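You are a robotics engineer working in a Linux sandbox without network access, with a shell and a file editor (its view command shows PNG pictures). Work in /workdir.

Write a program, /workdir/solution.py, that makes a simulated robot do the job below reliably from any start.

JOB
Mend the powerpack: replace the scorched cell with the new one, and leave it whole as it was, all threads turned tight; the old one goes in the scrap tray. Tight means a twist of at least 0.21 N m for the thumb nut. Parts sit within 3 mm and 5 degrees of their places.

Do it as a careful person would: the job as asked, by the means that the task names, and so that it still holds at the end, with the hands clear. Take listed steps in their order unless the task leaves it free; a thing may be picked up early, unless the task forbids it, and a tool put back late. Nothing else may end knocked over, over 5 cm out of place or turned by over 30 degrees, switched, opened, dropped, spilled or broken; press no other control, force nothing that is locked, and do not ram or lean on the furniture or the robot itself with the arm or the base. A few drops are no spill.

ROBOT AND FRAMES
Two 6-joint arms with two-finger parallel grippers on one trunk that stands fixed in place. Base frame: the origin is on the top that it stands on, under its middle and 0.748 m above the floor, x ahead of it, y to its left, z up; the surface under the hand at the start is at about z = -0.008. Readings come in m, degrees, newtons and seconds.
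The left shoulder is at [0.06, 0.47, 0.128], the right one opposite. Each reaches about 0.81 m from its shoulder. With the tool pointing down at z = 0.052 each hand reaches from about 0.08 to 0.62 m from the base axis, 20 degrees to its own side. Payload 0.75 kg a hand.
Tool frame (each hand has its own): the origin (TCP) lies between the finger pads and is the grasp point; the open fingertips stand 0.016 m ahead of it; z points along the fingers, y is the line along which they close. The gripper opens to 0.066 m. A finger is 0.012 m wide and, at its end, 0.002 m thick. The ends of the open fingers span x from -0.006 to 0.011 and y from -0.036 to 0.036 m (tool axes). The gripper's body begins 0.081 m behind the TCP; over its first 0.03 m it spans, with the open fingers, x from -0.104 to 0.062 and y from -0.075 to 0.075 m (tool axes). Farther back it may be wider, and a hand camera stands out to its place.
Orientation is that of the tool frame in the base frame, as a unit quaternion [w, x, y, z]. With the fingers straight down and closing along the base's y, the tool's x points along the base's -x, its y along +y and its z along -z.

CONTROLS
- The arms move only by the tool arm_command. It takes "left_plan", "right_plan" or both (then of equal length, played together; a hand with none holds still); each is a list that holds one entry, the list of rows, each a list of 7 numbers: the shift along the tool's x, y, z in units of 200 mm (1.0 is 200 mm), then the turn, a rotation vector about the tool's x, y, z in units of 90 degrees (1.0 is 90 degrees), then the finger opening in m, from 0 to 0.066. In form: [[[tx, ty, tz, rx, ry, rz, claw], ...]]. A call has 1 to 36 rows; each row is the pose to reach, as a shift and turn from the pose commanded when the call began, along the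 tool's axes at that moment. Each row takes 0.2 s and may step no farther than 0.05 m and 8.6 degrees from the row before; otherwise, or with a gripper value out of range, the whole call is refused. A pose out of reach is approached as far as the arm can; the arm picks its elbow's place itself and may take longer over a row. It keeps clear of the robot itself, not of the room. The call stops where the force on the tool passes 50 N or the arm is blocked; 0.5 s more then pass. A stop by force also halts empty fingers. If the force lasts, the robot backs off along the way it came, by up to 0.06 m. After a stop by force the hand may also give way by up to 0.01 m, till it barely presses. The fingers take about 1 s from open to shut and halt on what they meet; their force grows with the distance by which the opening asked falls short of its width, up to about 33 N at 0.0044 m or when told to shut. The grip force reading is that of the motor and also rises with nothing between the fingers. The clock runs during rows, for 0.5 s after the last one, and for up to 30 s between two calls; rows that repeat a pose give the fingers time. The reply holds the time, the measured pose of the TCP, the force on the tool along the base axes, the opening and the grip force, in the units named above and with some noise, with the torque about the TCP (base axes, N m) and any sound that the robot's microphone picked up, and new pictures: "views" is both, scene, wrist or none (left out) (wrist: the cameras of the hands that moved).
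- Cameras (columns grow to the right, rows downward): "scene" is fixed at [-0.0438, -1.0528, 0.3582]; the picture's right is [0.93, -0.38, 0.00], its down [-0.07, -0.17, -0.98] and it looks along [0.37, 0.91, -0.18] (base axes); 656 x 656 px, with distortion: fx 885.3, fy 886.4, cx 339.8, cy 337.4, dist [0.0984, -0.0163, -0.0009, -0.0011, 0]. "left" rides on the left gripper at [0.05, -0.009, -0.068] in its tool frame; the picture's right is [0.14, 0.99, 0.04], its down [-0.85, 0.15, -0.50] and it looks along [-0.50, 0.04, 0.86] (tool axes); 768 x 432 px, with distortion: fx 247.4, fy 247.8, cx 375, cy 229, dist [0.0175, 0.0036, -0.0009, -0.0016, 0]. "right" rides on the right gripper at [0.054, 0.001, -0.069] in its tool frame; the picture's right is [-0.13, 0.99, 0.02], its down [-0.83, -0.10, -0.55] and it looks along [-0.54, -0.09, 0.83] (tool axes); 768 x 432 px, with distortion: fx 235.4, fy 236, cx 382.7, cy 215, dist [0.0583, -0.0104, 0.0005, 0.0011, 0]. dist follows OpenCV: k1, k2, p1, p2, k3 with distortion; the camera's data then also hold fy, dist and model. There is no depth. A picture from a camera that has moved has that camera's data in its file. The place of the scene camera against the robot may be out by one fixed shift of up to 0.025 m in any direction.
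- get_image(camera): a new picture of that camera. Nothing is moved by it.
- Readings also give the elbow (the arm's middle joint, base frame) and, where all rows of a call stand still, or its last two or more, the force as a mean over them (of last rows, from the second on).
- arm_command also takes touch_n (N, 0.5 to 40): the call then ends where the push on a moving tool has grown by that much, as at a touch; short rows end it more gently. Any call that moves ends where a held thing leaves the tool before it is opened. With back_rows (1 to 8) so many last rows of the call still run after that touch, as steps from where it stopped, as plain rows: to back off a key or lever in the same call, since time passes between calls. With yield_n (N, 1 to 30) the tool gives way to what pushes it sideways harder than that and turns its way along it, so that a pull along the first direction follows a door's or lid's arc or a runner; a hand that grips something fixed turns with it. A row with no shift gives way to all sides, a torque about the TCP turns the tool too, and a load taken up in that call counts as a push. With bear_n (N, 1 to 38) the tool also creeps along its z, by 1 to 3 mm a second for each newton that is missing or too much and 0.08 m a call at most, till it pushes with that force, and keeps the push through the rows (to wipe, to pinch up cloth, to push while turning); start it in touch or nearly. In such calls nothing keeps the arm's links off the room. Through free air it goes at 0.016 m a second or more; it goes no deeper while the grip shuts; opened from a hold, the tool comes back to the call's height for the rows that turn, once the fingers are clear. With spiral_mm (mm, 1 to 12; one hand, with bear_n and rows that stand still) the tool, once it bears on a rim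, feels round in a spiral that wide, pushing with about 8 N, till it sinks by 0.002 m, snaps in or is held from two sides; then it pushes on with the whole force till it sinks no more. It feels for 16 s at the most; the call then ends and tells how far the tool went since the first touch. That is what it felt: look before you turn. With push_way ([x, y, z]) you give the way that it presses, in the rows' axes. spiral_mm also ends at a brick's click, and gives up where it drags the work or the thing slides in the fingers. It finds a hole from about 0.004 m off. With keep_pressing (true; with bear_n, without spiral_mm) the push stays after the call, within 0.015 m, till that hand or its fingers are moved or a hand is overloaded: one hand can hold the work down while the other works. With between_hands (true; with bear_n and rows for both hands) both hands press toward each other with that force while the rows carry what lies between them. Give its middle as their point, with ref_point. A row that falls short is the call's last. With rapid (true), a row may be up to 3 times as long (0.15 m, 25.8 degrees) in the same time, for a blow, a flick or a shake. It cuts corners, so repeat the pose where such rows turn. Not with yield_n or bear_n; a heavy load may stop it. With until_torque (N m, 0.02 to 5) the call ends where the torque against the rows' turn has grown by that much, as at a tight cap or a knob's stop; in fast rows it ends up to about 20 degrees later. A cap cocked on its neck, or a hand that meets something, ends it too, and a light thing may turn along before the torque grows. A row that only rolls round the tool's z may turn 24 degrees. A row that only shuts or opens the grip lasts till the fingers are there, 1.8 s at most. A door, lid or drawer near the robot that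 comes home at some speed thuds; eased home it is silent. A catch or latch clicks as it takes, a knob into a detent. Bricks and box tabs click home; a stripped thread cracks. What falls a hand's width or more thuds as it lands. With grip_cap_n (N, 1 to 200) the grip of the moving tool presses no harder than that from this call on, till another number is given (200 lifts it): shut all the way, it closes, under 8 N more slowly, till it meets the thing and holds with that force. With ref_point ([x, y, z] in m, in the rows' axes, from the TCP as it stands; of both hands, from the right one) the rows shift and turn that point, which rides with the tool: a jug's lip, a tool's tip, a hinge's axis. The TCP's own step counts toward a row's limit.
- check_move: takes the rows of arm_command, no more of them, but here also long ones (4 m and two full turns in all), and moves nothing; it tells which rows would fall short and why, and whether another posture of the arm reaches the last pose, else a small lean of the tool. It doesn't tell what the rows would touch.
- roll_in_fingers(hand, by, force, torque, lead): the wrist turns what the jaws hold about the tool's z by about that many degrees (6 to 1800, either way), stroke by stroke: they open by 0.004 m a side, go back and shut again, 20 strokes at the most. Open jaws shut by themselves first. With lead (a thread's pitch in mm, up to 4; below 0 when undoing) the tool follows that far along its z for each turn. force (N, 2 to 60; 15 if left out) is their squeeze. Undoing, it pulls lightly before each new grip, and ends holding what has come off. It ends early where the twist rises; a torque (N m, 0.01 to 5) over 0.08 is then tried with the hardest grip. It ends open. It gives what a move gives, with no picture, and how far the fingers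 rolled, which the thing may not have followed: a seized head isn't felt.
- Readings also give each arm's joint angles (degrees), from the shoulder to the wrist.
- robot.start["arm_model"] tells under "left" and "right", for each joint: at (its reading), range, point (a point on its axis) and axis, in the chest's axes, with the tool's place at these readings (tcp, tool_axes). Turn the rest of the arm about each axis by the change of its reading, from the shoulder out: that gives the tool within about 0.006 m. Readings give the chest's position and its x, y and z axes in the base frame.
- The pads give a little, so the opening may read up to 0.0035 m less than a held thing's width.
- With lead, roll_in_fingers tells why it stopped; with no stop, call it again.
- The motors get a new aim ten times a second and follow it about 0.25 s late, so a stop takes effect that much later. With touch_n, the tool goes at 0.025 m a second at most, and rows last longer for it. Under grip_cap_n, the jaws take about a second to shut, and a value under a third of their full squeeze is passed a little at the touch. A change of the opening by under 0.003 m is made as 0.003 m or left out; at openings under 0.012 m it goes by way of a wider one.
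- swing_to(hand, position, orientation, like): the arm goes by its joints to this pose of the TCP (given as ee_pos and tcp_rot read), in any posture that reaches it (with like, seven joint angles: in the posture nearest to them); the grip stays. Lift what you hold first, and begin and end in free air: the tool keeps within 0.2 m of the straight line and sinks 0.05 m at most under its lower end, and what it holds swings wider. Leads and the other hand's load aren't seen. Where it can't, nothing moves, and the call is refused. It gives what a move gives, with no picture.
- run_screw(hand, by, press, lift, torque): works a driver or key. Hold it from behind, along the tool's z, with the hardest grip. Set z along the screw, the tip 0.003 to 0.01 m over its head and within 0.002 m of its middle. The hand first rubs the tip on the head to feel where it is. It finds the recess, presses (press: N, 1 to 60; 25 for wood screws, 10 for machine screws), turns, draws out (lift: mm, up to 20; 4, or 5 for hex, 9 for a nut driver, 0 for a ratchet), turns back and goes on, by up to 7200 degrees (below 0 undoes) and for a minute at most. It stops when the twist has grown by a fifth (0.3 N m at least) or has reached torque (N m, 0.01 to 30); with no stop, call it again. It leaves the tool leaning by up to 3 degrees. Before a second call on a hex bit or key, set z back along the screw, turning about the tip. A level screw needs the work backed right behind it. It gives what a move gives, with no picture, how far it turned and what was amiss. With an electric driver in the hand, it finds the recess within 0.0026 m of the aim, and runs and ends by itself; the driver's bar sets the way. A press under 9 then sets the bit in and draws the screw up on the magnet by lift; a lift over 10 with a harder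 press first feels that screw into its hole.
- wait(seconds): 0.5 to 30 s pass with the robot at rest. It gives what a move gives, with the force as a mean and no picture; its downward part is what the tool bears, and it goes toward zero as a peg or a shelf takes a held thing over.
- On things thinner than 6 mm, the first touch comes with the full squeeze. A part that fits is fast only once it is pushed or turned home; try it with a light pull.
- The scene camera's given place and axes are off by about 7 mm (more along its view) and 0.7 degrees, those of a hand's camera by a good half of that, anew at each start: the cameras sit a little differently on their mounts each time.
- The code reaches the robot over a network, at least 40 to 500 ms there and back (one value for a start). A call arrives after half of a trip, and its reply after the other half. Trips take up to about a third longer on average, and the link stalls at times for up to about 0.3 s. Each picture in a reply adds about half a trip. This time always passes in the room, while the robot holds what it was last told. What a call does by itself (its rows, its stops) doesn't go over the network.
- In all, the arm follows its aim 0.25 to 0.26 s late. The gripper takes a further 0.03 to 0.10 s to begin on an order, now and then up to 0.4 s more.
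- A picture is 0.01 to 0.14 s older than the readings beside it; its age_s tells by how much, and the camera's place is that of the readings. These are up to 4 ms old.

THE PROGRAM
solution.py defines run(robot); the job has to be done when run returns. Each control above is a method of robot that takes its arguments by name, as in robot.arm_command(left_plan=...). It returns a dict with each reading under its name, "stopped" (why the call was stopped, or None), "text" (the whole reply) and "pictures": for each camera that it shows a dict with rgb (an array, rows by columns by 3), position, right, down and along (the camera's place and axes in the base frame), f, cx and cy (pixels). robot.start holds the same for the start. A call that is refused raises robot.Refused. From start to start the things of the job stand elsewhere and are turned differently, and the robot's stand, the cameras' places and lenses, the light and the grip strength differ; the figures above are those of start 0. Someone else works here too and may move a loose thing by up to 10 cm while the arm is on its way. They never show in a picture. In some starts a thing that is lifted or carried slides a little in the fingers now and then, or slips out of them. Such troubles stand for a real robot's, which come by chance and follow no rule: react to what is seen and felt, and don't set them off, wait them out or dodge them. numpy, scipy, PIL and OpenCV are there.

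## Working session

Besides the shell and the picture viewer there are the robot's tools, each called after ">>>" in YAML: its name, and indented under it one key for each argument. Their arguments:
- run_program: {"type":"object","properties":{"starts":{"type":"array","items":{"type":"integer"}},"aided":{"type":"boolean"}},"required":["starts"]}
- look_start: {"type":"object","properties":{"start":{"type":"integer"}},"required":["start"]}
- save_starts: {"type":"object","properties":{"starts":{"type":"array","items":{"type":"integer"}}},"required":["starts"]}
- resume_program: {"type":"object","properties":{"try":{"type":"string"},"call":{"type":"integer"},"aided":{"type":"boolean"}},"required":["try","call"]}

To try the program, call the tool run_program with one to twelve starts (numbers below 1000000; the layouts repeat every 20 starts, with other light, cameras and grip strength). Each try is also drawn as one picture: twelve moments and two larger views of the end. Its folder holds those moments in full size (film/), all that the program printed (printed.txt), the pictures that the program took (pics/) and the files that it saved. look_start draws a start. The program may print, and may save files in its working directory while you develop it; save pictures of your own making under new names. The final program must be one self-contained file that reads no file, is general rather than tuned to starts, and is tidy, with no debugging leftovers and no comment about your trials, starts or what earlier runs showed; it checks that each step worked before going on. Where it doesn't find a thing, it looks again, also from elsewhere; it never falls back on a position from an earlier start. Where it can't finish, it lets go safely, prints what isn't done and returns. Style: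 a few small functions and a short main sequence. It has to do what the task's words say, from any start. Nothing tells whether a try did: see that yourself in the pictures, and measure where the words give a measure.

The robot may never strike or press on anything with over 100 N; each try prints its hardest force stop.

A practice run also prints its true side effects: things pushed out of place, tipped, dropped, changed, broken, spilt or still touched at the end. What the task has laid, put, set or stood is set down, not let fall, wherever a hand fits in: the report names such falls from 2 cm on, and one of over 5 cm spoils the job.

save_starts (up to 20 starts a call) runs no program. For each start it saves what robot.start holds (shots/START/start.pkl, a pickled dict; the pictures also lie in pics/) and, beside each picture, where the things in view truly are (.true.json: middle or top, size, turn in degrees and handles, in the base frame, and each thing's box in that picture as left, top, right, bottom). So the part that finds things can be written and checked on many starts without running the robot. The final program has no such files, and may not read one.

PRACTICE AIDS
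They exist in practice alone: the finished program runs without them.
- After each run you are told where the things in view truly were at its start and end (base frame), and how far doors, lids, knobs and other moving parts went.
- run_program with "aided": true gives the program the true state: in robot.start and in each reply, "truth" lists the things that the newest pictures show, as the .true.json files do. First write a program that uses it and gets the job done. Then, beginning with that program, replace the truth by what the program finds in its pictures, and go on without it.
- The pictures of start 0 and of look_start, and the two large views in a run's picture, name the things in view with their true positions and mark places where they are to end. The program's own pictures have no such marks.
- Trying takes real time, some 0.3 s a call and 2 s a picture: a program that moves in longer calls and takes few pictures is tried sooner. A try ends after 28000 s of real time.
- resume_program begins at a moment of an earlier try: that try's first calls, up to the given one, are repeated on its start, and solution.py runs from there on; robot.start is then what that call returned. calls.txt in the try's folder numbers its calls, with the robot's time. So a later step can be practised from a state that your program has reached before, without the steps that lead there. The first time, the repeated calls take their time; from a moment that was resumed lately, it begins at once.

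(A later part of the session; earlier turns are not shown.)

View /tmp/l1.png

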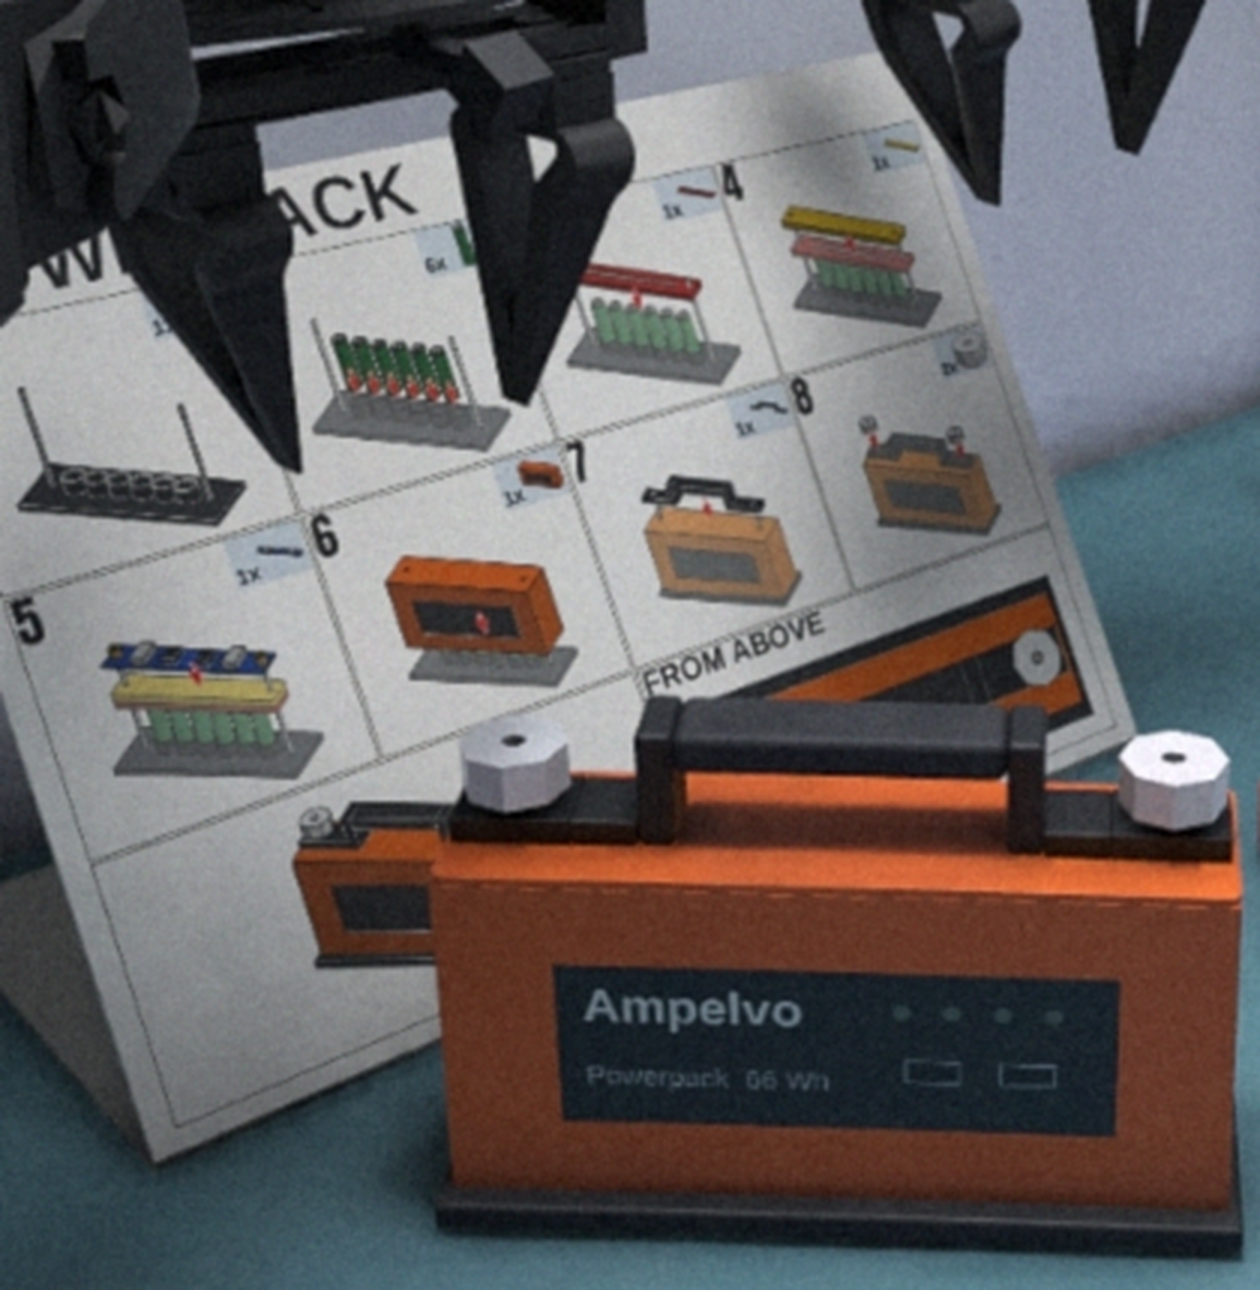

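View /tmp/l2.png

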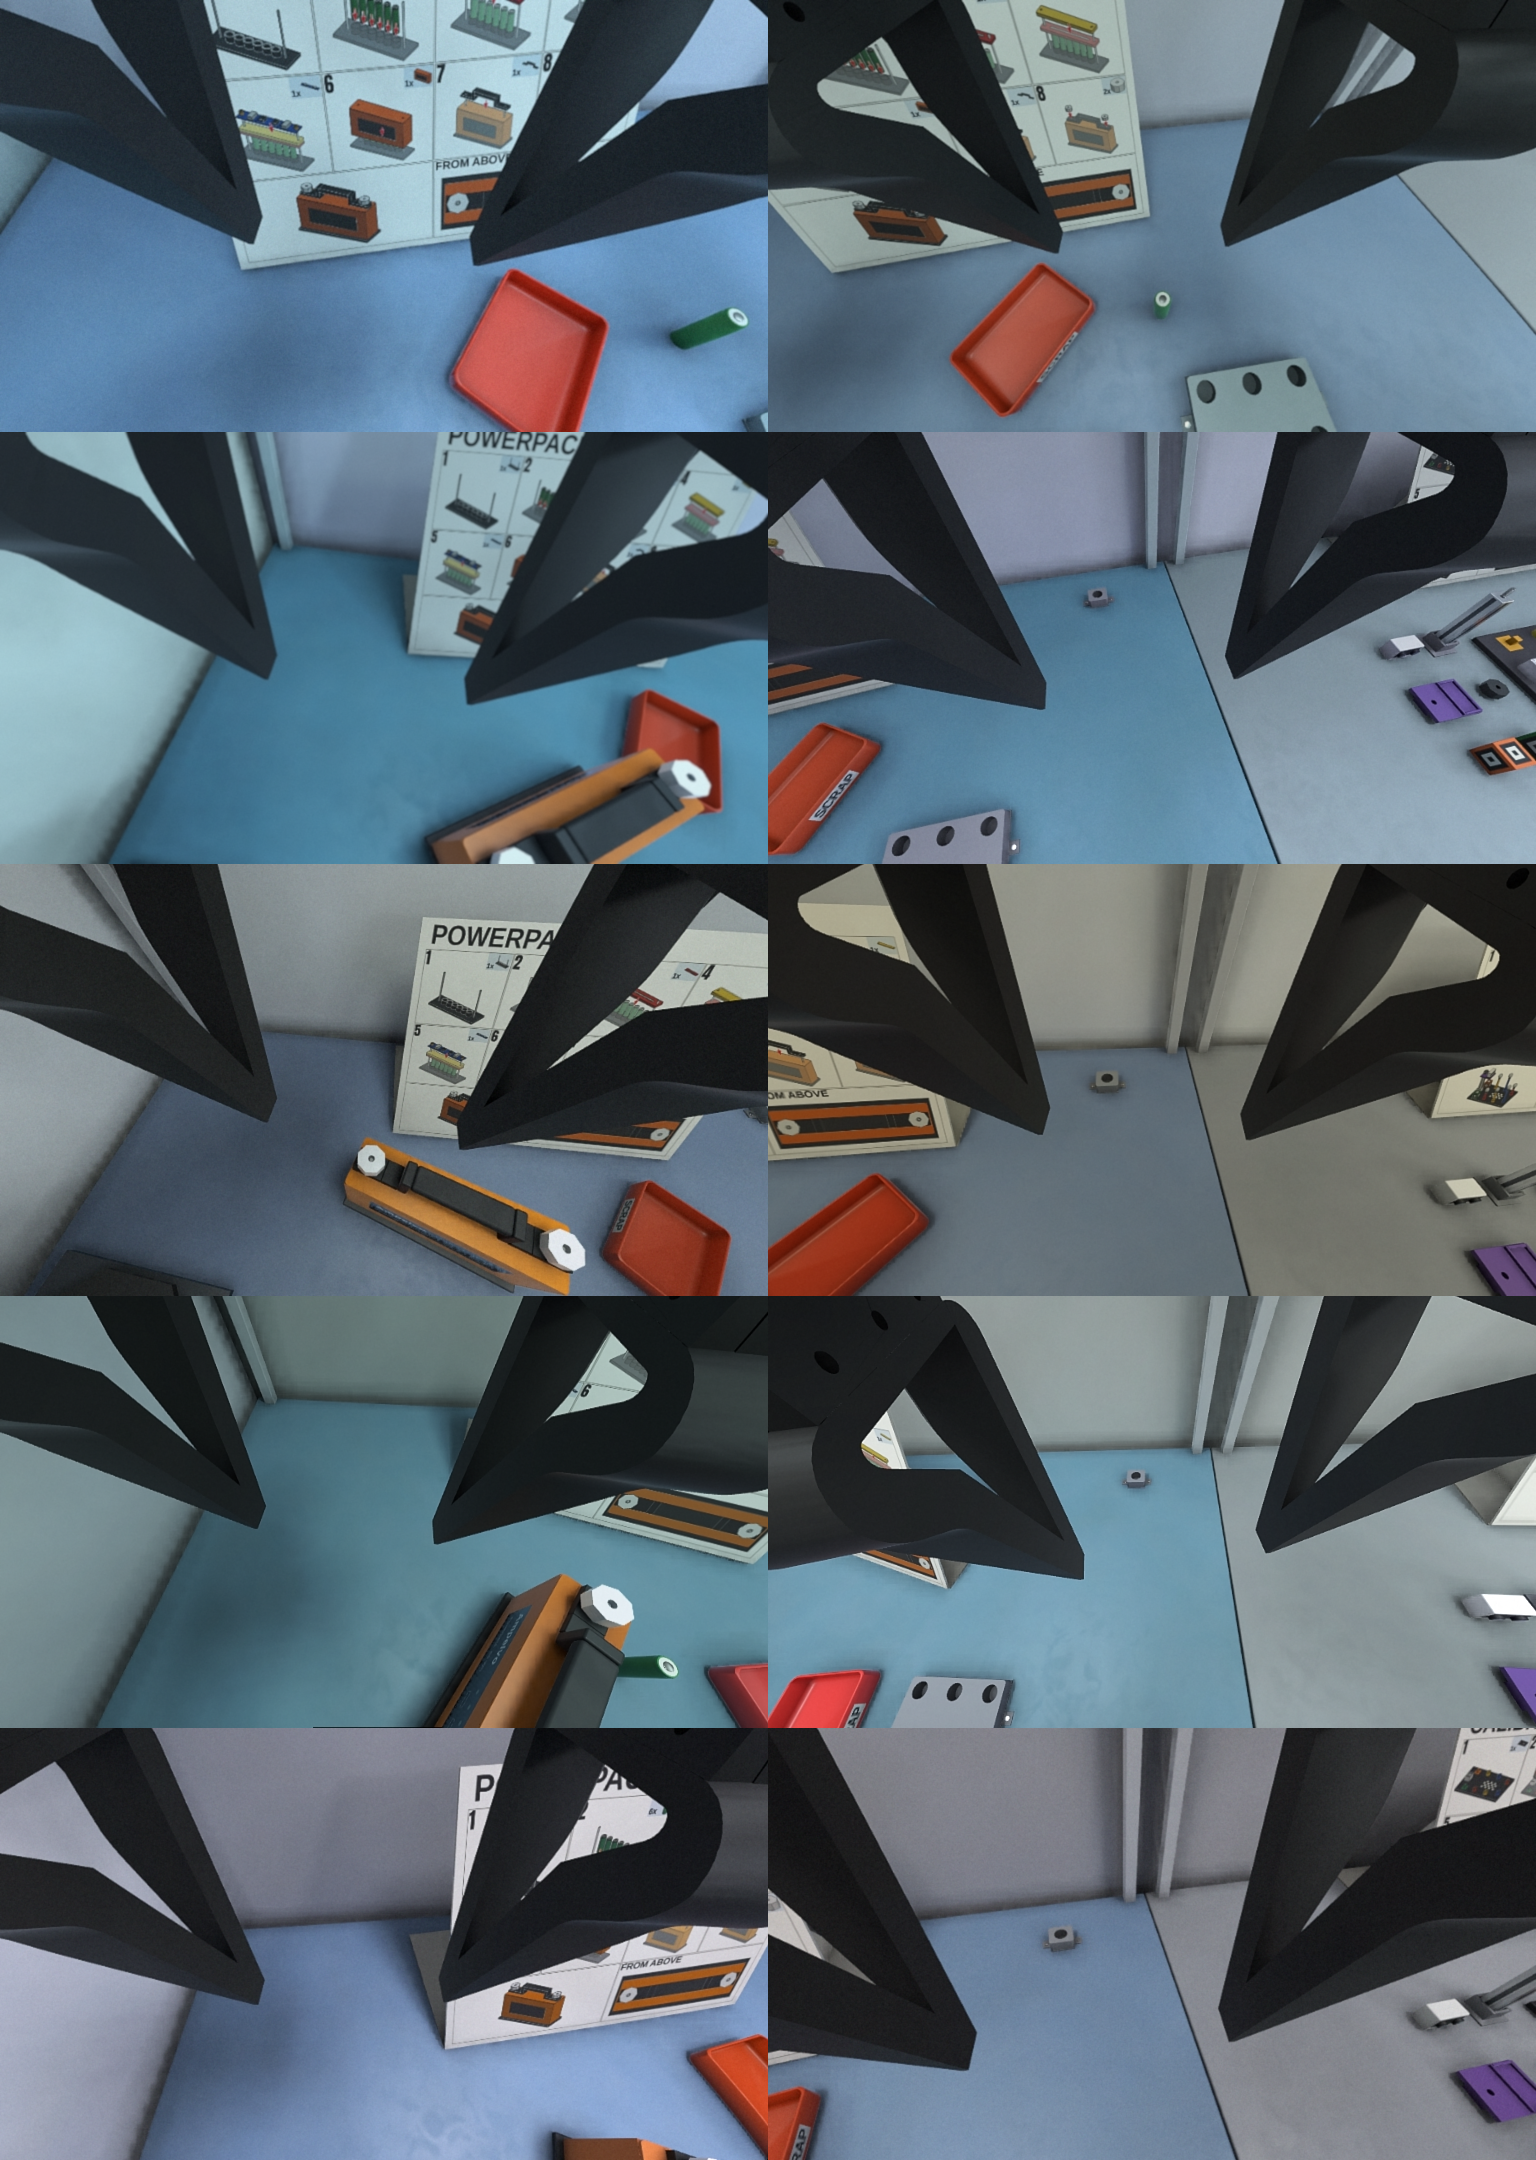

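```bash
cd /workdir && cat > solution.py <<'EOF'
import numpy as np, os, time, sys
def run(robot):
    print(os.getcwd(), __file__)
    print([m for m in dir(robot) if not m.startswith('_')])
    t=time.time()
    r=robot.arm_command(left_plan=[[[0,-0.1*k,0,0,0,0,0.066] for k in (1,2,3,4)]],views='wrist')
    print(time.time()-t,r['text'],[k for k in r]);t=time.time()
    r=robot.arm_command(left_plan=[[[0,0,0,0,0,0,0.03]]*3],views='wrist')
    print(time.time()-t,r['text']);t=time.time()
    r=robot.arm_command(left_plan=[[[0,0,0,0,0,0,0.0]]],views='wrist')
    print(time.time()-t,r['text']);t=time.time()
    r=robot.get_image(camera='left')
    print(time.time()-t,r['text'],[k for k in r]);t=time.time()
    r=robot.check_move(left_plan=[[[0,-2,0,0,0,0,0.0]]])
    print(time.time()-t,r['text'],[k for k in r]);t=time.time()
    for ax in range(3):
        for s in (1,)*6+(-1,)*6:
            row=[0]*7;row[ax]=s*0.005
            r=robot.arm_command(left_plan=[[row]])
            print(ax,s,round(time.time()-t,2),r['time_s'],r['left_ee_pos'],r['left_tcp_rot'],r['left_wrist_force'],r['left_joint angles']);t=time.time()
EOF
```

```text
(no output)
```

>>> run_program:
  starts: [0]
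  aided: true

```text
start 0: the program ran to its end; ended at 34 s after 41 calls; force stops 0; side effects: none; picture: runs/002_start0/film.png
truly, at the start (base frame, m): powerpack base middle [0.36, 0.121, 0.056], turned -78.0 degrees; cell middle [0.404, -0.053, 0.024], turned 66.0 degrees; pack hood middle [0.36, 0.121, 0.051], turned -78.0 degrees; carrying handle middle [0.36, 0.121, 0.118], turned -78.0 degrees; thumb nut middle [0.341, 0.207, 0.117], turned -78.0 degrees; thumb nut middle [0.379, 0.035, 0.117], turned -78.0 degrees; pack scrap top [0.503, -0.176, -0.005], turned -84.0 degrees; mug middle [0.134, -0.137, 0.039], turned 141.0 degrees; scrap tray middle [0.503, -0.176, 0.006], turned -84.0 degrees; leaflet middle [0.62, 0.21, 0.118], turned -72.0 degrees
truly, at the end (base frame, m): powerpack base middle [0.36, 0.121, 0.056], turned -78.0 degrees; cell middle [0.404, -0.053, 0.024], turned 66.0 degrees; pack hood middle [0.36, 0.121, 0.051], turned -78.0 degrees; carrying handle middle [0.36, 0.121, 0.118], turned -78.0 degrees; thumb nut middle [0.341, 0.207, 0.117], turned -78.0 degrees; thumb nut middle [0.379, 0.035, 0.117], turned -78.0 degrees; pack scrap top [0.503, -0.176, -0.005], turned -84.0 degrees; mug middle [0.134, -0.137, 0.039], turned 141.0 degrees; scrap tray middle [0.503, -0.176, 0.006], turned -84.0 degrees; leaflet middle [0.62, 0.21, 0.118], turned -72.0 degrees
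6 18.2 [0.3479, 0.2149, 0.2548] [-0.002, 0.002, 1.0, 0.004] [-0.7, -0.3, 0.3] [41.7, 5.6, 0.0, 78.0, -0.2, 97.0, 41.4]
1 1 0.36 19.0 [0.3481, 0.2154, 0.2549] [-0.002, 0.002, 1.0, 0.004] [2.2, -2.9, 3.8] [41.6, 5.6, 0.0, 78.0, -0.2, 97.0, 41.4]
1 -1 0.36 19.8 [0.3481, 0.2154, 0.2549] [-0.002, 0.002, 1.0, 0.004] [0.2, -2.1, 0.5] [41.6, 5.6, 0.0, 78.0, -0.2, 97.0, 41.4]
1 -1 0.35 20.6 [0.3481, 0.2154, 0.2549] [-0.002, 0.002, 1.0, 0.004] [-2.3, 1.2, -1.5] [41.6, 5.6, 0.0, 77.9, -0.2, 97.0, 41.4]
1 -1 0.34 21.4 [0.3481, 0.2154, 0.255] [-0.002, 0.001, 1.0, 0.004] [-3.1, 1.9, -1.2] [41.6, 5.6, 0.0, 77.9, -0.2, 97.0, 41.4]
1 -1 0.34 22.2 [0.3481, 0.2153, 0.255] [-0.002, 0.002, 1.0, 0.004] [-3.7, 4.8, -2.7] [41.6, 5.6, 0.0, 77.9, -0.2, 97.0, 41.4]
1 -1 0.59 23.0 [0.3476, 0.2144, 0.2551] [-0.002, 0.003, 1.0, 0.004] [-8.5, 8.3, -6.2] [41.8, 5.6, 0.0, 77.9, -0.2, 97.0, 41.4]
1 -1 0.34 23.8 [0.3477, 0.2135, 0.2551] [-0.002, 0.003, 1.0, 0.004] [-8.7, 8.9, -6.4] [41.9, 5.7, 0.0, 77.7, -0.2, 97.0, 41.5]
2 1 0.35 24.6 [0.3479, 0.2132, 0.2551] [-0.001, 0.003, 1.0, 0.004] [-7.1, 7.0, -4.3] [41.9, 5.8, 0.0, 77.7, -0.2, 97.0, 41.5]
2 1 0.37 25.4 [0.3479, 0.2132, 0.2551] [-0.001, 0.003, 1.0, 0.003] [-3.6, 4.6, 0.7] [41.9, 5.8, 0.0, 77.7, -0.2, 97.0, 41.5]
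2 1 0.36 26.2 [0.3489, 0.2123, 0.2554] [0.001, 0.003, 1.0, 0.002] [1.6, -1.3, 3.6] [41.9, 5.8, 0.0, 77.7, -0.2, 96.7, 41.5]
2 1 0.36 27.0 [0.3491, 0.212, 0.2554] [0.002, 0.003, 1.0, 0.001] [2.1, -1.5, 4.2] [41.9, 5.8, 0.0, 77.7, -0.2, 96.6, 41.6]
2 1 0.36 27.8 [0.349, 0.2117, 0.254] [0.002, 0.003, 1.0, 0.001] [3.3, -2.5, 5.3] [41.9, 5.8, 0.0, 77.9, -0.2, 96.3, 41.6]
2 1 0.61 28.6 [0.3487, 0.2122, 0.2516] [0.001, 0.003, 1.0, 0.003] [3.4, -3.1, 6.2] [41.9, 5.7, 0.0, 78.4, -0.2, 96.0, 41.6]
2 -1 0.36 29.4 [0.3485, 0.2118, 0.2516] [0.001, 0.003, 1.0, 0.003] [1.0, 0.4, 3.7] [41.9, 5.7, 0.0, 78.4, -0.2, 96.0, 41.6]
2 -1 0.34 30.2 [0.3485, 0.2118, 0.2516] [0.001, 0.003, 1.0, 0.003] [-2.5, 2.2, -0.7] [41.9, 5.8, 0.0, 78.4, -0.2, 96.0, 41.6]
2 -1 0.34 31.0 [0.3483, 0.212, 0.2516] [0.0, 0.003, 1.0, 0.003] [-5.5, 4.6, -3.5] [41.9, 5.8, 0.0, 78.3, -0.2, 96.1, 41.6]
2 -1 0.35 31.8 [0.348, 0.2125, 0.2516] [-0.001, 0.003, 1.0, 0.004] [-6.3, 6.4, -4.6] [41.9, 5.8, 0.0, 78.3, -0.2, 96.3, 41.6]
2 -1 0.35 32.6 [0.3477, 0.2124, 0.2528] [-0.001, 0.003, 1.0, 0.004] [-8.7, 7.7, -8.0] [42.0, 5.8, 0.0, 78.1, -0.2, 96.6, 41.6]
2 -1 0.42 33.5 [0.3475, 0.2124, 0.2539] [-0.002, 0.003, 1.0, 0.004] [-8.9, 8.0, -7.9] [42.0, 5.8, 0.0, 77.9, -0.2, 96.8, 41.6]
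```

```bash
cd /workdir && ls -R runs/002_start0 | head -50; cat runs/002_start0/printed.txt | cut -c1-420; head -5 runs/002_start0/calls.txt; cat runs/002_start0/pics/001_left.true.json
```

```text
runs/002_start0:
calls.txt
film
film.png
pics
printed.txt
solution.py

runs/002_start0/film:
00_0s.png
01_5s.png
02_5s.png
03_11s.png
04_17s.png
05_17s.png
06_22s.png
07_22s.png
08_28s.png
09_34s.png
10_34s.png
11_34s.png

runs/002_start0/pics:
000_left.json
000_left.png
000_right.json
000_right.png
000_scene.json
000_scene.png
001_left.json
001_left.png
002_left.json
002_left.png
003_left.json
003_left.png
004_left.json
004_left.png
/workdir/runs/002_start0 solution.py
['Refused', 'start']
1.2887578010559082 time_s: 1.4
left_ee_pos: [0.3464, 0.2145, 0.2556]
left_tcp_rot: [-0.002, 0.001, 1.0, 0.003]
left_wrist_force: [-8.5, 8.2, -7.2]
left_wrist_torque: [-0.19, -0.16, -0.02]
left_finger_gap: 0.066
left_finger_force: 0.1
left_joint angles: [41.8, 5.4, 0.0, 78.1, -0.1, 97.0, 41.6]
left_elbow: [0.1252, 0.412, 0.421]
right_ee_pos: [0.3482, -0.0688, 0.2501]
right_tcp_rot: [-0.004, 0.0, 1.0, -0.007]
right_wrist_force: [6.5, 9.5, 7.1]
right_wrist_torque: [-0.23, 0.22, 0.02]
right_finger_gap: 0.066
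right_finger_force: 0.0
right_joint angles: [54.4, 33.9, 0.0, 35.3, -0.1, 111.7, 54.3]
right_elbow: [0.1861, -0.2941, 0.3441]
left joints allow a turn about the tool's z of: [210.0, -130.0]
chest position: [0.0, -0.0, 0.1281]
chest axes: [[1.0, 0.0, 0.0], [0.0, 1.0, 0.0], [0.0, 0.0, 1.0]] ['stopped', 'text', 'time_s', 'left_ee_pos', 'left_tcp_rot', 'left_wrist_force', 'left_wrist_torque', 'left_finger_gap', 'left_finger_force', 'left_joint angles', 'left_elbow', 'right_ee_pos', 'right_tcp_rot', 'right_wrist_force', 'right_wrist_torque', 'right_finger_gap', 'right_finger_force', 'right_joint angles', 'right_elbow', "left joints allow a tur
1.1829183101654053 time_s: 3.0
left_ee_pos: [0.3466, 0.2133, 0.2558]
left_tcp_rot: [-0.003, 0.002, 1.0, 0.003]
left_wrist_force: [-7.6, 6.3, -5.7]
left_mean force: [-8.02, 7.02, -6.93]
left_wrist_torque: [-0.12, -0.29, 0.04]
left_finger_gap: 0.03
left_finger_force: 0.0
left_joint angles: [41.8, 5.6, 0.0, 77.8, 0.0, 97.2, 41.6]
left_elbow: [0.1261, 0.4109, 0.4211]
right_ee_pos: [0.3482, -0.0688, 0.2501]
right_tcp_rot: [-0.004, 0.0, 1.0, -0.007]
right_wrist_force: [7.7, 9.9, 7.0]
right_mean force: [7.03, 9.67, 6.7]
right_wrist_torque: [-0.19, 0.21, 0.0]
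right_finger_gap: 0.066
right_finger_force: 0.1
right_joint angles: [54.4, 33.9, 0.0, 35.3, -0.1, 111.7, 54.3]
right_elbow: [0.1861, -0.2941, 0.3441]
left joints allow a turn about the tool's z of: [210.0, -130.0]
chest position: [0.0, -0.0, 0.1281]
chest axes: [[1.0, 0.0, 0.0], [0.0, 1.0, 0.0], [0.0, 0.0, 1.0]]
0.9537107944488525 time_s: 4.3
left_ee_pos: [0.3464, 0.2132, 0.2558]
left_tcp_rot: [-0.002, 0.003, 1.0, 0.004]
left_wrist_force: [-4.8, 3.8, -3.0]
left_mean force: [-4.93, 5.03, -3.86]
left_wrist_torque: [0.01, 0.08, -0.04]
left_finger_gap: 0.0
left_finger_force: 26.3
left_joint angles: [42.0, 5.6, 0.0, 77.8, -0.2, 97.2, 41.7]
left_elbow: [0.1261, 0.4109, 0.4211]
right_ee_pos: [0.3482, -0.0688, 0.2501]
right_tcp_rot: [-0.004, 0.0, 1.0, -0.007]
right_wrist_force: [7.2, 10.4, 6.6]
right_mean force: [7.12, 10.05, 6.88]
right_wrist_torque: [-0.22, 0.24, 0.05]
right_finger_gap: 0.066
right_finger_force: 0.1
right_joint angles: [54.4, 33.9, 0.0, 35.3, -0.1, 111.7, 54.3]
right_elbow: [0.1861, -0.2941, 0.3441]
left joints allow a turn about the tool's z of: [210.0, -130.0]
chest position: [0.0, -0.0, 0.1281]
chest axes: [[1.0, 0.0, 0.0], [0.0, 1.0, 0.0], [0.0, 0.0, 1.0]]
0.5036056041717529 taken ['stopped', 'text', 'taken', 'truth', 'pictures']
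0.13466572761535645 left hand would fall short: row 1 (row 1: joint 5 at its end (1 is at the shoulder); short by 0.24 m and 0.0 degrees; no clear posture reaches the last pose from here) ['stopped', 'text', 'left hand would fall short', 'truth', 'pictures']
0 1 0.34 5.4 [0.3464, 0.2131, 0.2558] [-0.002, 0.003, 1.0, 0.004] [-1.6, 1.9, 1.3] [42.0, 5.6, 0.0, 77.8, -0.2, 97.2, 41.7]
0 1 0.55 6.2 [0.3454, 0.2125, 0.2557] [-0.002, 0.002, 1.0, 0.004] [-2.7, 2.3, -0.4] [42.1, 5.6, 0.0, 77.8, -0.2, 97.2, 41.8]
0 1 0.35 7.0 [0.3453, 0.2122, 0.2557] [-0.002, 0.002, 1.0, 0.004] [1.5, -0.4, 3.9] [42.2, 5.6, 0.0, 77.8, -0.2, 97.1, 41.9]
0 1 0.36 7.8 [0.3451, 0.2119, 0.2557] [-0.002, 0.002, 1.0, 0.004] [1.9, -0.9, 2.0] [42.3, 5.6, 0.0, 77.8, -0.2, 97.1, 42.0]
0 1 0.34 8.6 [0.3449, 0.2111, 0.2557] [-0.001, 0.002, 1.0, 0.004] [5.0, -3.6, 5.7] [42.4, 5.6, 0.0, 77.8, -0.2, 97.1, 42.1]
0 1 0.36 9.4 [0.3443, 0.2116, 0.2544] [-0.003, 0.002, 1.0, 0.005] [6.6, -4.2, 6.2] [42.4, 5.6, 0.0, 78.1, -0.2, 97.0, 42.1]
0 -1 0.35 10.2 [0.3443, 0.2116, 0.2544] [-0.003, 0.002, 1.0, 0.005] [1.8, -1.3, 2.4] [42.4, 5.6, 0.0, 78.1, -0.2, 97.0, 42.1]
0 -1 0.35 11.0 [0.3443, 0.2115, 0.2544] [-0.003, 0.002, 1.0, 0.005] [1.7, -1.9, 3.5] [42.4, 5.6, 0.0, 78.1, -0.2, 97.0, 42.1]
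0 -1 0.6 11.8 [0.3444, 0.2115, 0.2544] [-0.003, 0.002, 1.0, 0.005] [-1.3, 0.1, 1.1] [42.4, 5.6, 0.0, 78.1, -0.2, 97.0, 42.1]
0 -1 0.39 12.6 [0.3446, 0.2117, 0.2544] [-0.003, 0.001, 1.0, 0.005] [-4.1, 1.7, -1.8] [42.4, 5.6, 0.0, 78.1, -0.2, 97.0, 42.1]
0 -1 0.36 13.4 [0.3448, 0.212, 0.2544] [-0.003, 0.001, 1.0, 0.005] [-3.5, 3.5, -2.2] [42.3, 5.6, 0.0, 78.1, -0.2, 97.0, 42.1]
0 -1 0.36 14.2 [0.3454, 0.2121, 0.2545] [-0.003, 0.001, 1.0, 0.005] [-8.1, 5.8, -5.6] [42.2, 5.6, 0.0, 78.0, -0.2, 97.0, 42.0]
1 1 0.37 15.0 [0.3459, 0.2126, 0.2552] [-0.002, 0.001, 1.0, 0.004] [-9.2, 7.5, -6.7] [42.1, 5.6, 0.0, 77.9, -0.2, 97.0, 41.9]
1 1 0.35 15.8 [0.3463, 0.213, 0.2552] [-0.002, 0.001, 1.0, 0.004] [-6.2, 5.2, -3.6] [42.0, 5.6, 0.0, 77.9, -0.2, 97.0, 41.8]
1 1 0.37 16.6 [0.347, 0.2139, 0.255] [-0.002, 0.001, 1.0, 0.004] [-3.3, 3.0, -1.6] [41.9, 5.6, 0.0, 77.9, -0.2, 97.0, 41.6]
1 1 0.59 17.4 [0.3476, 0.2146, 0.2548] [-0.002, 0.001, 1.0, 0.004] [-2.0, -0.1, 0.1] [41.7, 5.6, 0.0, 77.9, -0.2, 97.0, 41.5]
1 1 0.36 18.2 [0.3479, 0.2149, 0.2548] [-0.002, 0.002, 1.0, 0.004] [-0.7, -0.3, 0.3] [41.7, 5.6, 0.0, 78.0, -0.2, 97.0, 41.4]
1 1 0.36 19.0 [0.3481, 0.2154, 0.2549] [-0.002, 0.002, 1.0, 0.004] [2.2, -2.9, 3.8] [41.6, 5.6, 0.0, 78.0, -0.2, 97.0, 41.4]
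1 -1 0.36 19.8 [0.3481, 0.2154, 0.2549] [-0.002, 0.002, 1.0, 0.004] [0.2, -2.1, 0.5] [41.6, 5.6, 0.0, 78.0, -0.2, 97.0, 41.4]
1 -1 0.35 20.6 [0.3481, 0.2154, 0.2549] [-0.002, 0.002, 1.0, 0.004] [-2.3, 1.2, -1.5] [41.6, 5.6, 0.0, 77.9, -0.2, 97.0, 41.4]
1 -1 0.34 21.4 [0.3481, 0.2154, 0.255] [-0.002, 0.001, 1.0, 0.004] [-3.1, 1.9, -1.2] [41.6, 5.6, 0.0, 77.9, -0.2, 97.0, 41.4]
1 -1 0.34 22.2 [0.3481, 0.2153, 0.255] [-0.002, 0.002, 1.0, 0.004] [-3.7, 4.8, -2.7] [41.6, 5.6, 0.0, 77.9, -0.2, 97.0, 41.4]
1 -1 0.59 23.0 [0.3476, 0.2144, 0.2551] [-0.002, 0.003, 1.0, 0.004] [-8.5, 8.3, -6.2] [41.8, 5.6, 0.0, 77.9, -0.2, 97.0, 41.4]
1 -1 0.34 23.8 [0.3477, 0.2135, 0.2551] [-0.002, 0.003, 1.0, 0.004] [-8.7, 8.9, -6.4] [41.9, 5.7, 0.0, 77.7, -0.2, 97.0, 41.5]
2 1 0.35 24.6 [0.3479, 0.2132, 0.2551] [-0.001, 0.003, 1.0, 0.004] [-7.1, 7.0, -4.3] [41.9, 5.8, 0.0, 77.7, -0.2, 97.0, 41.5]
2 1 0.37 25.4 [0.3479, 0.2132, 0.2551] [-0.001, 0.003, 1.0, 0.003] [-3.6, 4.6, 0.7] [41.9, 5.8, 0.0, 77.7, -0.2, 97.0, 41.5]
2 1 0.36 26.2 [0.3489, 0.2123, 0.2554] [0.001, 0.003, 1.0, 0.002] [1.6, -1.3, 3.6] [41.9, 5.8, 0.0, 77.7, -0.2, 96.7, 41.5]
2 1 0.36 27.0 [0.3491, 0.212, 0.2554] [0.002, 0.003, 1.0, 0.001] [2.1, -1.5, 4.2] [41.9, 5.8, 0.0, 77.7, -0.2, 96.6, 41.6]
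2 1 0.36 27.8 [0.349, 0.2117, 0.254] [0.002, 0.003, 1.0, 0.001] [3.3, -2.5, 5.3] [41.9, 5.8, 0.0, 77.9, -0.2, 96.3, 41.6]
2 1 0.61 28.6 [0.3487, 0.2122, 0.2516] [0.001, 0.003, 1.0, 0.003] [3.4, -3.1, 6.2] [41.9, 5.7, 0.0, 78.4, -0.2, 96.0, 41.6]
2 -1 0.36 29.4 [0.3485, 0.2118, 0.2516] [0.001, 0.003, 1.0, 0.003] [1.0, 0.4, 3.7] [41.9, 5.7, 0.0, 78.4, -0.2, 96.0, 41.6]
2 -1 0.34 30.2 [0.3485, 0.2118, 0.2516] [0.001, 0.003, 1.0, 0.003] [-2.5, 2.2, -0.7] [41.9, 5.8, 0.0, 78.4, -0.2, 96.0, 41.6]
2 -1 0.34 31.0 [0.3483, 0.212, 0.2516] [0.0, 0.003, 1.0, 0.003] [-5.5, 4.6, -3.5] [41.9, 5.8, 0.0, 78.3, -0.2, 96.1, 41.6]
2 -1 0.35 31.8 [0.348, 0.2125, 0.2516] [-0.001, 0.003, 1.0, 0.004] [-6.3, 6.4, -4.6] [41.9, 5.8, 0.0, 78.3, -0.2, 96.3, 41.6]
2 -1 0.35 32.6 [0.3477, 0.2124, 0.2528] [-0.001, 0.003, 1.0, 0.004] [-8.7, 7.7, -8.0] [42.0, 5.8, 0.0, 78.1, -0.2, 96.6, 41.6]
2 -1 0.42 33.5 [0.3475, 0.2124, 0.2539] [-0.002, 0.003, 1.0, 0.004] [-8.9, 8.0, -7.9] [42.0, 5.8, 0.0, 77.9, -0.2, 96.8, 41.6]
1 1.4 s arm_command
2 3.0 s arm_command
3 4.3 s arm_command
4 4.5 s get_image
5 4.6 s check_movecat: runs/002_start0/pics/001_left.true.json: No such file or directory
```

```bash
mkdir -p /workdir/dev && cd /workdir && cat > dev/common.py <<'EOF'
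import json,pickle,numpy as np,cv2
from scipy.spatial.transform import Rotation as Rot
from scipy.optimize import least_squares
np.set_printoptions(precision=4,suppress=True,linewidth=170)
def camT(p):
    T=np.eye(4);R=np.array([p['right'],p['down'],p['along']],float).T
    u,_,v=np.linalg.svd(R);T[:3,:3]=u@v;T[:3,3]=p['position'];return T
def proj(p,T,X):
    X=np.asarray(X,float).reshape(-1,3)
    c=(X-T[:3,3])@T[:3,:3];x=c[:,0]/c[:,2];y=c[:,1]/c[:,2]
    k1,k2,p1,p2,k3=p['dist'];r=x*x+y*y;g=1+k1*r+k2*r*r+k3*r**3
    return np.c_[p['f']*(x*g+2*p1*x*y+p2*(r+2*x*x))+p['cx'],p['fy']*(y*g+p1*(r+2*y*y)+2*p2*x*y)+p['cy']]
def loadpic(path):
    p=json.load(open(path+'.json'));p['rgb']=cv2.imread(path+'.png')[:,:,::-1].copy();return p
def things(i):
    T={}
    for c in ('scene','left','right'):
        for t in json.load(open(f'/workdir/shots/{i}/pics/000_{c}.true.json'))['things']:
            T[(t['name'],tuple(t.get('centre',t.get('top'))))]=t
    return list(T.values())
def boxpts(t):
    s=np.array(t['size'])/2
    P=np.array([[a,b,c] for a in(-1,1) for b in(-1,1) for c in(-1,1)])*s
    return Rot.from_euler('z',t['yaw'],degrees=True).apply(P)+t['centre']
def drawbox(im,p,T,t,col=(255,0,255),k=1):
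    P=boxpts(t)
    for a in range(8):
        for b in range(a):
            if bin(a^b).count('1')==1:
                L=np.linspace(P[a],P[b],10)
                if (((L-T[:3,3])@T[:3,2])<0.02).any(): continue
                cv2.polylines(im,[np.int32((proj(p,T,L)+.5)*k*16-8)],False,col,1,cv2.LINE_AA,4)
EOF
cat > dev/a1.py <<'EOF'
from common import *
ims=[]
for i in range(20):
    d=pickle.load(open(f'../shots/{i}/start.pkl','rb'))
    for h in ('left','right'):
        p=d['pictures'][h];T=camT(p)
        q=d[h+'_tcp_rot'];R=Rot.from_quat(q,scalar_first=True).as_matrix()
        print(i,h,p['rgb'].shape,p['f'],p['cx'],p['cy'],p['dist'][:2],'pos',R.T@(T[:3,3]-d[h+'_ee_pos']),'along',(R.T@T[:3,2]).round(2),'right',(R.T@T[:3,0]).round(2))
        if h=='left' and i in (0,3,4,8,9,14,16,19):
            im=p['rgb'].copy()
            for t in things(i):
                if t['name'] in('thumb nut','pack hood','cell','scrap tray'):drawbox(im,p,T,t)
            ims.append(im)
cv2.imwrite('/tmp/a.png',np.vstack([np.hstack(ims[k:k+2]) for k in range(0,8,2)])[:,:,::-1])
EOF
cd dev && python3 a1.py
```

```text
0 left (432, 768, 3) 247.4 375.0 229.0 [0.0175 0.0036] pos [ 0.0497 -0.0087 -0.0672] along [-0.5   0.04  0.87] right [0.14 0.99 0.04]
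0 right (432, 768, 3) 235.4 382.7 215.0 [ 0.0583 -0.0104] pos [ 0.0551  0.0006 -0.0687] along [-0.55 -0.09  0.83] right [-0.13  0.99  0.02]
1 left (432, 768, 3) 310.8 401.4 218.9 [ 0.0588 -0.0326] pos [ 0.0492  0.0011 -0.0665] along [-0.56  0.    0.83] right [0.07 1.   0.05]
1 right (432, 768, 3) 247.4 385.8 215.5 [ 0.0163 -0.006 ] pos [ 0.0555 -0.0013 -0.0716] along [-0.57  0.01  0.82] right [-0.03  1.   -0.03]
2 left (432, 768, 3) 286.3 396.8 212.0 [ 0.0102 -0.0061] pos [ 0.0524 -0.0007 -0.0684] along [-0.59  0.02  0.81] right [0.1  0.99 0.05]
2 right (432, 768, 3) 279.6 393.5 214.2 [-0.0004 -0.0029] pos [ 0.0519  0.0046 -0.0679] along [-0.57 -0.08  0.82] right [-0.15  0.99 -0.01]
3 left (432, 768, 3) 259.0 404.1 214.4 [ 0.0372 -0.0087] pos [ 0.0494 -0.0019 -0.0674] along [-0.59  0.04  0.81] right [0.12 0.99 0.04]
3 right (432, 768, 3) 291.9 378.7 227.7 [ 0.0203 -0.0061] pos [ 0.0506  0.0031 -0.0684] along [-0.64 -0.07  0.76] right [-0.    1.    0.08]
4 left (432, 768, 3) 256.0 390.0 223.3 [ 0.0367 -0.0079] pos [ 0.0521 -0.0045 -0.073 ] along [-0.55 -0.02  0.84] right [0.06 1.   0.06]
4 right (432, 768, 3) 261.2 398.7 218.2 [0.0024 0.0031] pos [ 0.0454  0.0085 -0.0695] along [-0.58  0.01  0.81] right [-0.11  0.99 -0.09]
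5 left (432, 768, 3) 259.9 398.0 210.9 [ 0.0179 -0.0088] pos [ 0.0475 -0.008  -0.0724] along [-0.59 -0.01  0.81] right [-0.01  1.    0.  ]
5 right (432, 768, 3) 322.7 407.0 210.8 [-0.0037  0.004 ] pos [ 0.0469 -0.0035 -0.0703] along [-0.64 -0.05  0.77] right [-0.1   0.99 -0.01]
6 left (432, 768, 3) 277.6 387.2 215.3 [0.0497 0.0014] pos [ 0.0473  0.0032 -0.0706] along [-0.62  0.    0.79] right [-0.01  1.   -0.01]
6 right (432, 768, 3) 277.8 394.2 216.8 [ 0.0166 -0.0078] pos [ 0.054   0.0036 -0.0704] along [-0.6   0.01  0.8 ] right [-0.09  0.99 -0.08]
7 left (432, 768, 3) 259.7 389.0 210.1 [ 0.039  -0.0052] pos [ 0.0474 -0.0018 -0.0715] along [-0.54 -0.    0.84] right [-0.05  1.   -0.03]
7 right (432, 768, 3) 271.9 376.7 209.4 [ 0.0538 -0.0225] pos [ 0.0535  0.0075 -0.0708] along [-0.56 -0.    0.83] right [-0.  1. -0.]
8 left (432, 768, 3) 292.0 392.0 216.6 [ 0.0135 -0.0113] pos [ 0.0492 -0.0066 -0.0694] along [-0.56 -0.    0.83] right [-0.  1. -0.]
8 right (432, 768, 3) 244.8 387.2 221.8 [0.0048 0.0036] pos [ 0.0497  0.0033 -0.0718] along [-0.5  -0.05  0.86] right [-0.05  1.    0.03]
9 left (432, 768, 3) 281.8 380.4 215.9 [0.0378 0.0053] pos [ 0.0481 -0.0052 -0.0658] along [-0.52  0.01  0.85] right [0.07 1.   0.04]
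9 right (432, 768, 3) 320.5 365.1 225.5 [-0.0051 -0.0072] pos [ 0.0541  0.0087 -0.0725] along [-0.61 -0.1   0.78] right [-0.17  0.99 -0.01]
10 left (432, 768, 3) 275.1 362.3 210.6 [ 0.0365 -0.0035] pos [ 0.0463 -0.0077 -0.068 ] along [-0.59  0.04  0.81] right [ 0.    1.   -0.04]
10 right (432, 768, 3) 253.7 380.3 208.5 [ 0.066  -0.0036] pos [ 0.0515  0.0083 -0.0721] along [-0.64 -0.02  0.77] right [-0.09  0.99 -0.05]
11 left (432, 768, 3) 313.3 375.4 207.2 [ 0.0335 -0.0254] pos [ 0.0525 -0.0038 -0.0703] along [-0.62 -0.01  0.78] right [0.05 1.   0.06]
11 right (432, 768, 3) 302.6 387.8 209.2 [0.002  0.0017] pos [ 0.0465  0.0069 -0.0697] along [-0.59  0.03  0.81] right [-0.03  1.   -0.06]
12 left (432, 768, 3) 286.1 388.1 221.4 [ 0.0532 -0.0114] pos [ 0.0519 -0.0063 -0.0729] along [-0.62  0.04  0.79] right [0.13 0.99 0.05]
12 right (432, 768, 3) 261.0 366.4 224.6 [ 0.0463 -0.0099] pos [ 0.0534 -0.0022 -0.0692] along [-0.51 -0.05  0.86] right [-0.14  0.99 -0.03]
13 left (432, 768, 3) 256.6 385.3 210.0 [ 0.0625 -0.0039] pos [ 0.046   0.0026 -0.0686] along [-0.64  0.04  0.77] right [ 0.02  1.   -0.04]
13 right (432, 768, 3) 251.0 371.8 221.9 [ 0.0397 -0.0014] pos [ 0.0465  0.0074 -0.067 ] along [-0.56  0.01  0.83] right [-0.12  0.99 -0.09]
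14 left (432, 768, 3) 316.0 380.6 209.1 [-0.0089 -0.0108] pos [ 0.0533  0.0019 -0.0677] along [-0.63 -0.02  0.77] right [-0.05  1.   -0.02]
14 right (432, 768, 3) 310.3 377.3 213.6 [ 0.0379 -0.0302] pos [ 0.054   0.0007 -0.0712] along [-0.53 -0.05  0.84] right [-0.12  0.99 -0.01]
15 left (432, 768, 3) 260.7 384.2 216.0 [ 0.043  -0.0051] pos [ 0.0534 -0.0022 -0.0722] along [-0.61  0.03  0.79] right [ 0.    1.   -0.04]
15 right (432, 768, 3) 266.0 387.6 214.4 [0.0256 0.0132] pos [ 0.0471  0.0076 -0.0699] along [-0.62 -0.04  0.79] right [0.02 1.   0.06]
16 left (432, 768, 3) 256.5 376.8 214.9 [0.0046 0.0034] pos [ 0.046  -0.0039 -0.0669] along [-0.63  0.02  0.77] right [ 0.03  1.   -0.  ]
16 right (432, 768, 3) 302.8 393.7 203.0 [ 0.031  -0.0195] pos [ 0.0567  0.0045 -0.0737] along [-0.54 -0.03  0.84] right [-0.1   0.99 -0.03]
17 left (432, 768, 3) 249.6 380.6 213.0 [ 0.0615 -0.0206] pos [ 0.0474 -0.004  -0.067 ] along [-0.54 -0.    0.84] right [0.11 0.99 0.07]
17 right (432, 768, 3) 251.2 384.7 225.4 [-0.0078  0.0214] pos [ 0.0474 -0.0047 -0.071 ] along [-0.64 -0.07  0.77] right [-0.11  0.99  0.  ]
18 left (432, 768, 3) 246.8 379.0 214.8 [0.0449 0.0018] pos [ 0.0546  0.0017 -0.0717] along [-0.63  0.1   0.77] right [ 0.11  0.99 -0.03]
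18 right (432, 768, 3) 265.4 369.2 224.4 [ 0.0347 -0.0053] pos [ 0.0535  0.0069 -0.0721] along [-0.53 -0.03  0.85] right [-0.13  0.99 -0.05]
19 left (432, 768, 3) 298.7 386.4 206.8 [ 0.0288 -0.0127] pos [ 0.05   -0.0045 -0.0678] along [-0.58  0.06  0.81] right [ 0.08  1.   -0.01]
19 right (432, 768, 3) 266.6 386.6 225.0 [ 0.0156 -0.0071] pos [ 0.0535  0.0017 -0.0675] along [-0.55 -0.03  0.84] right [0.02 1.   0.05]
```

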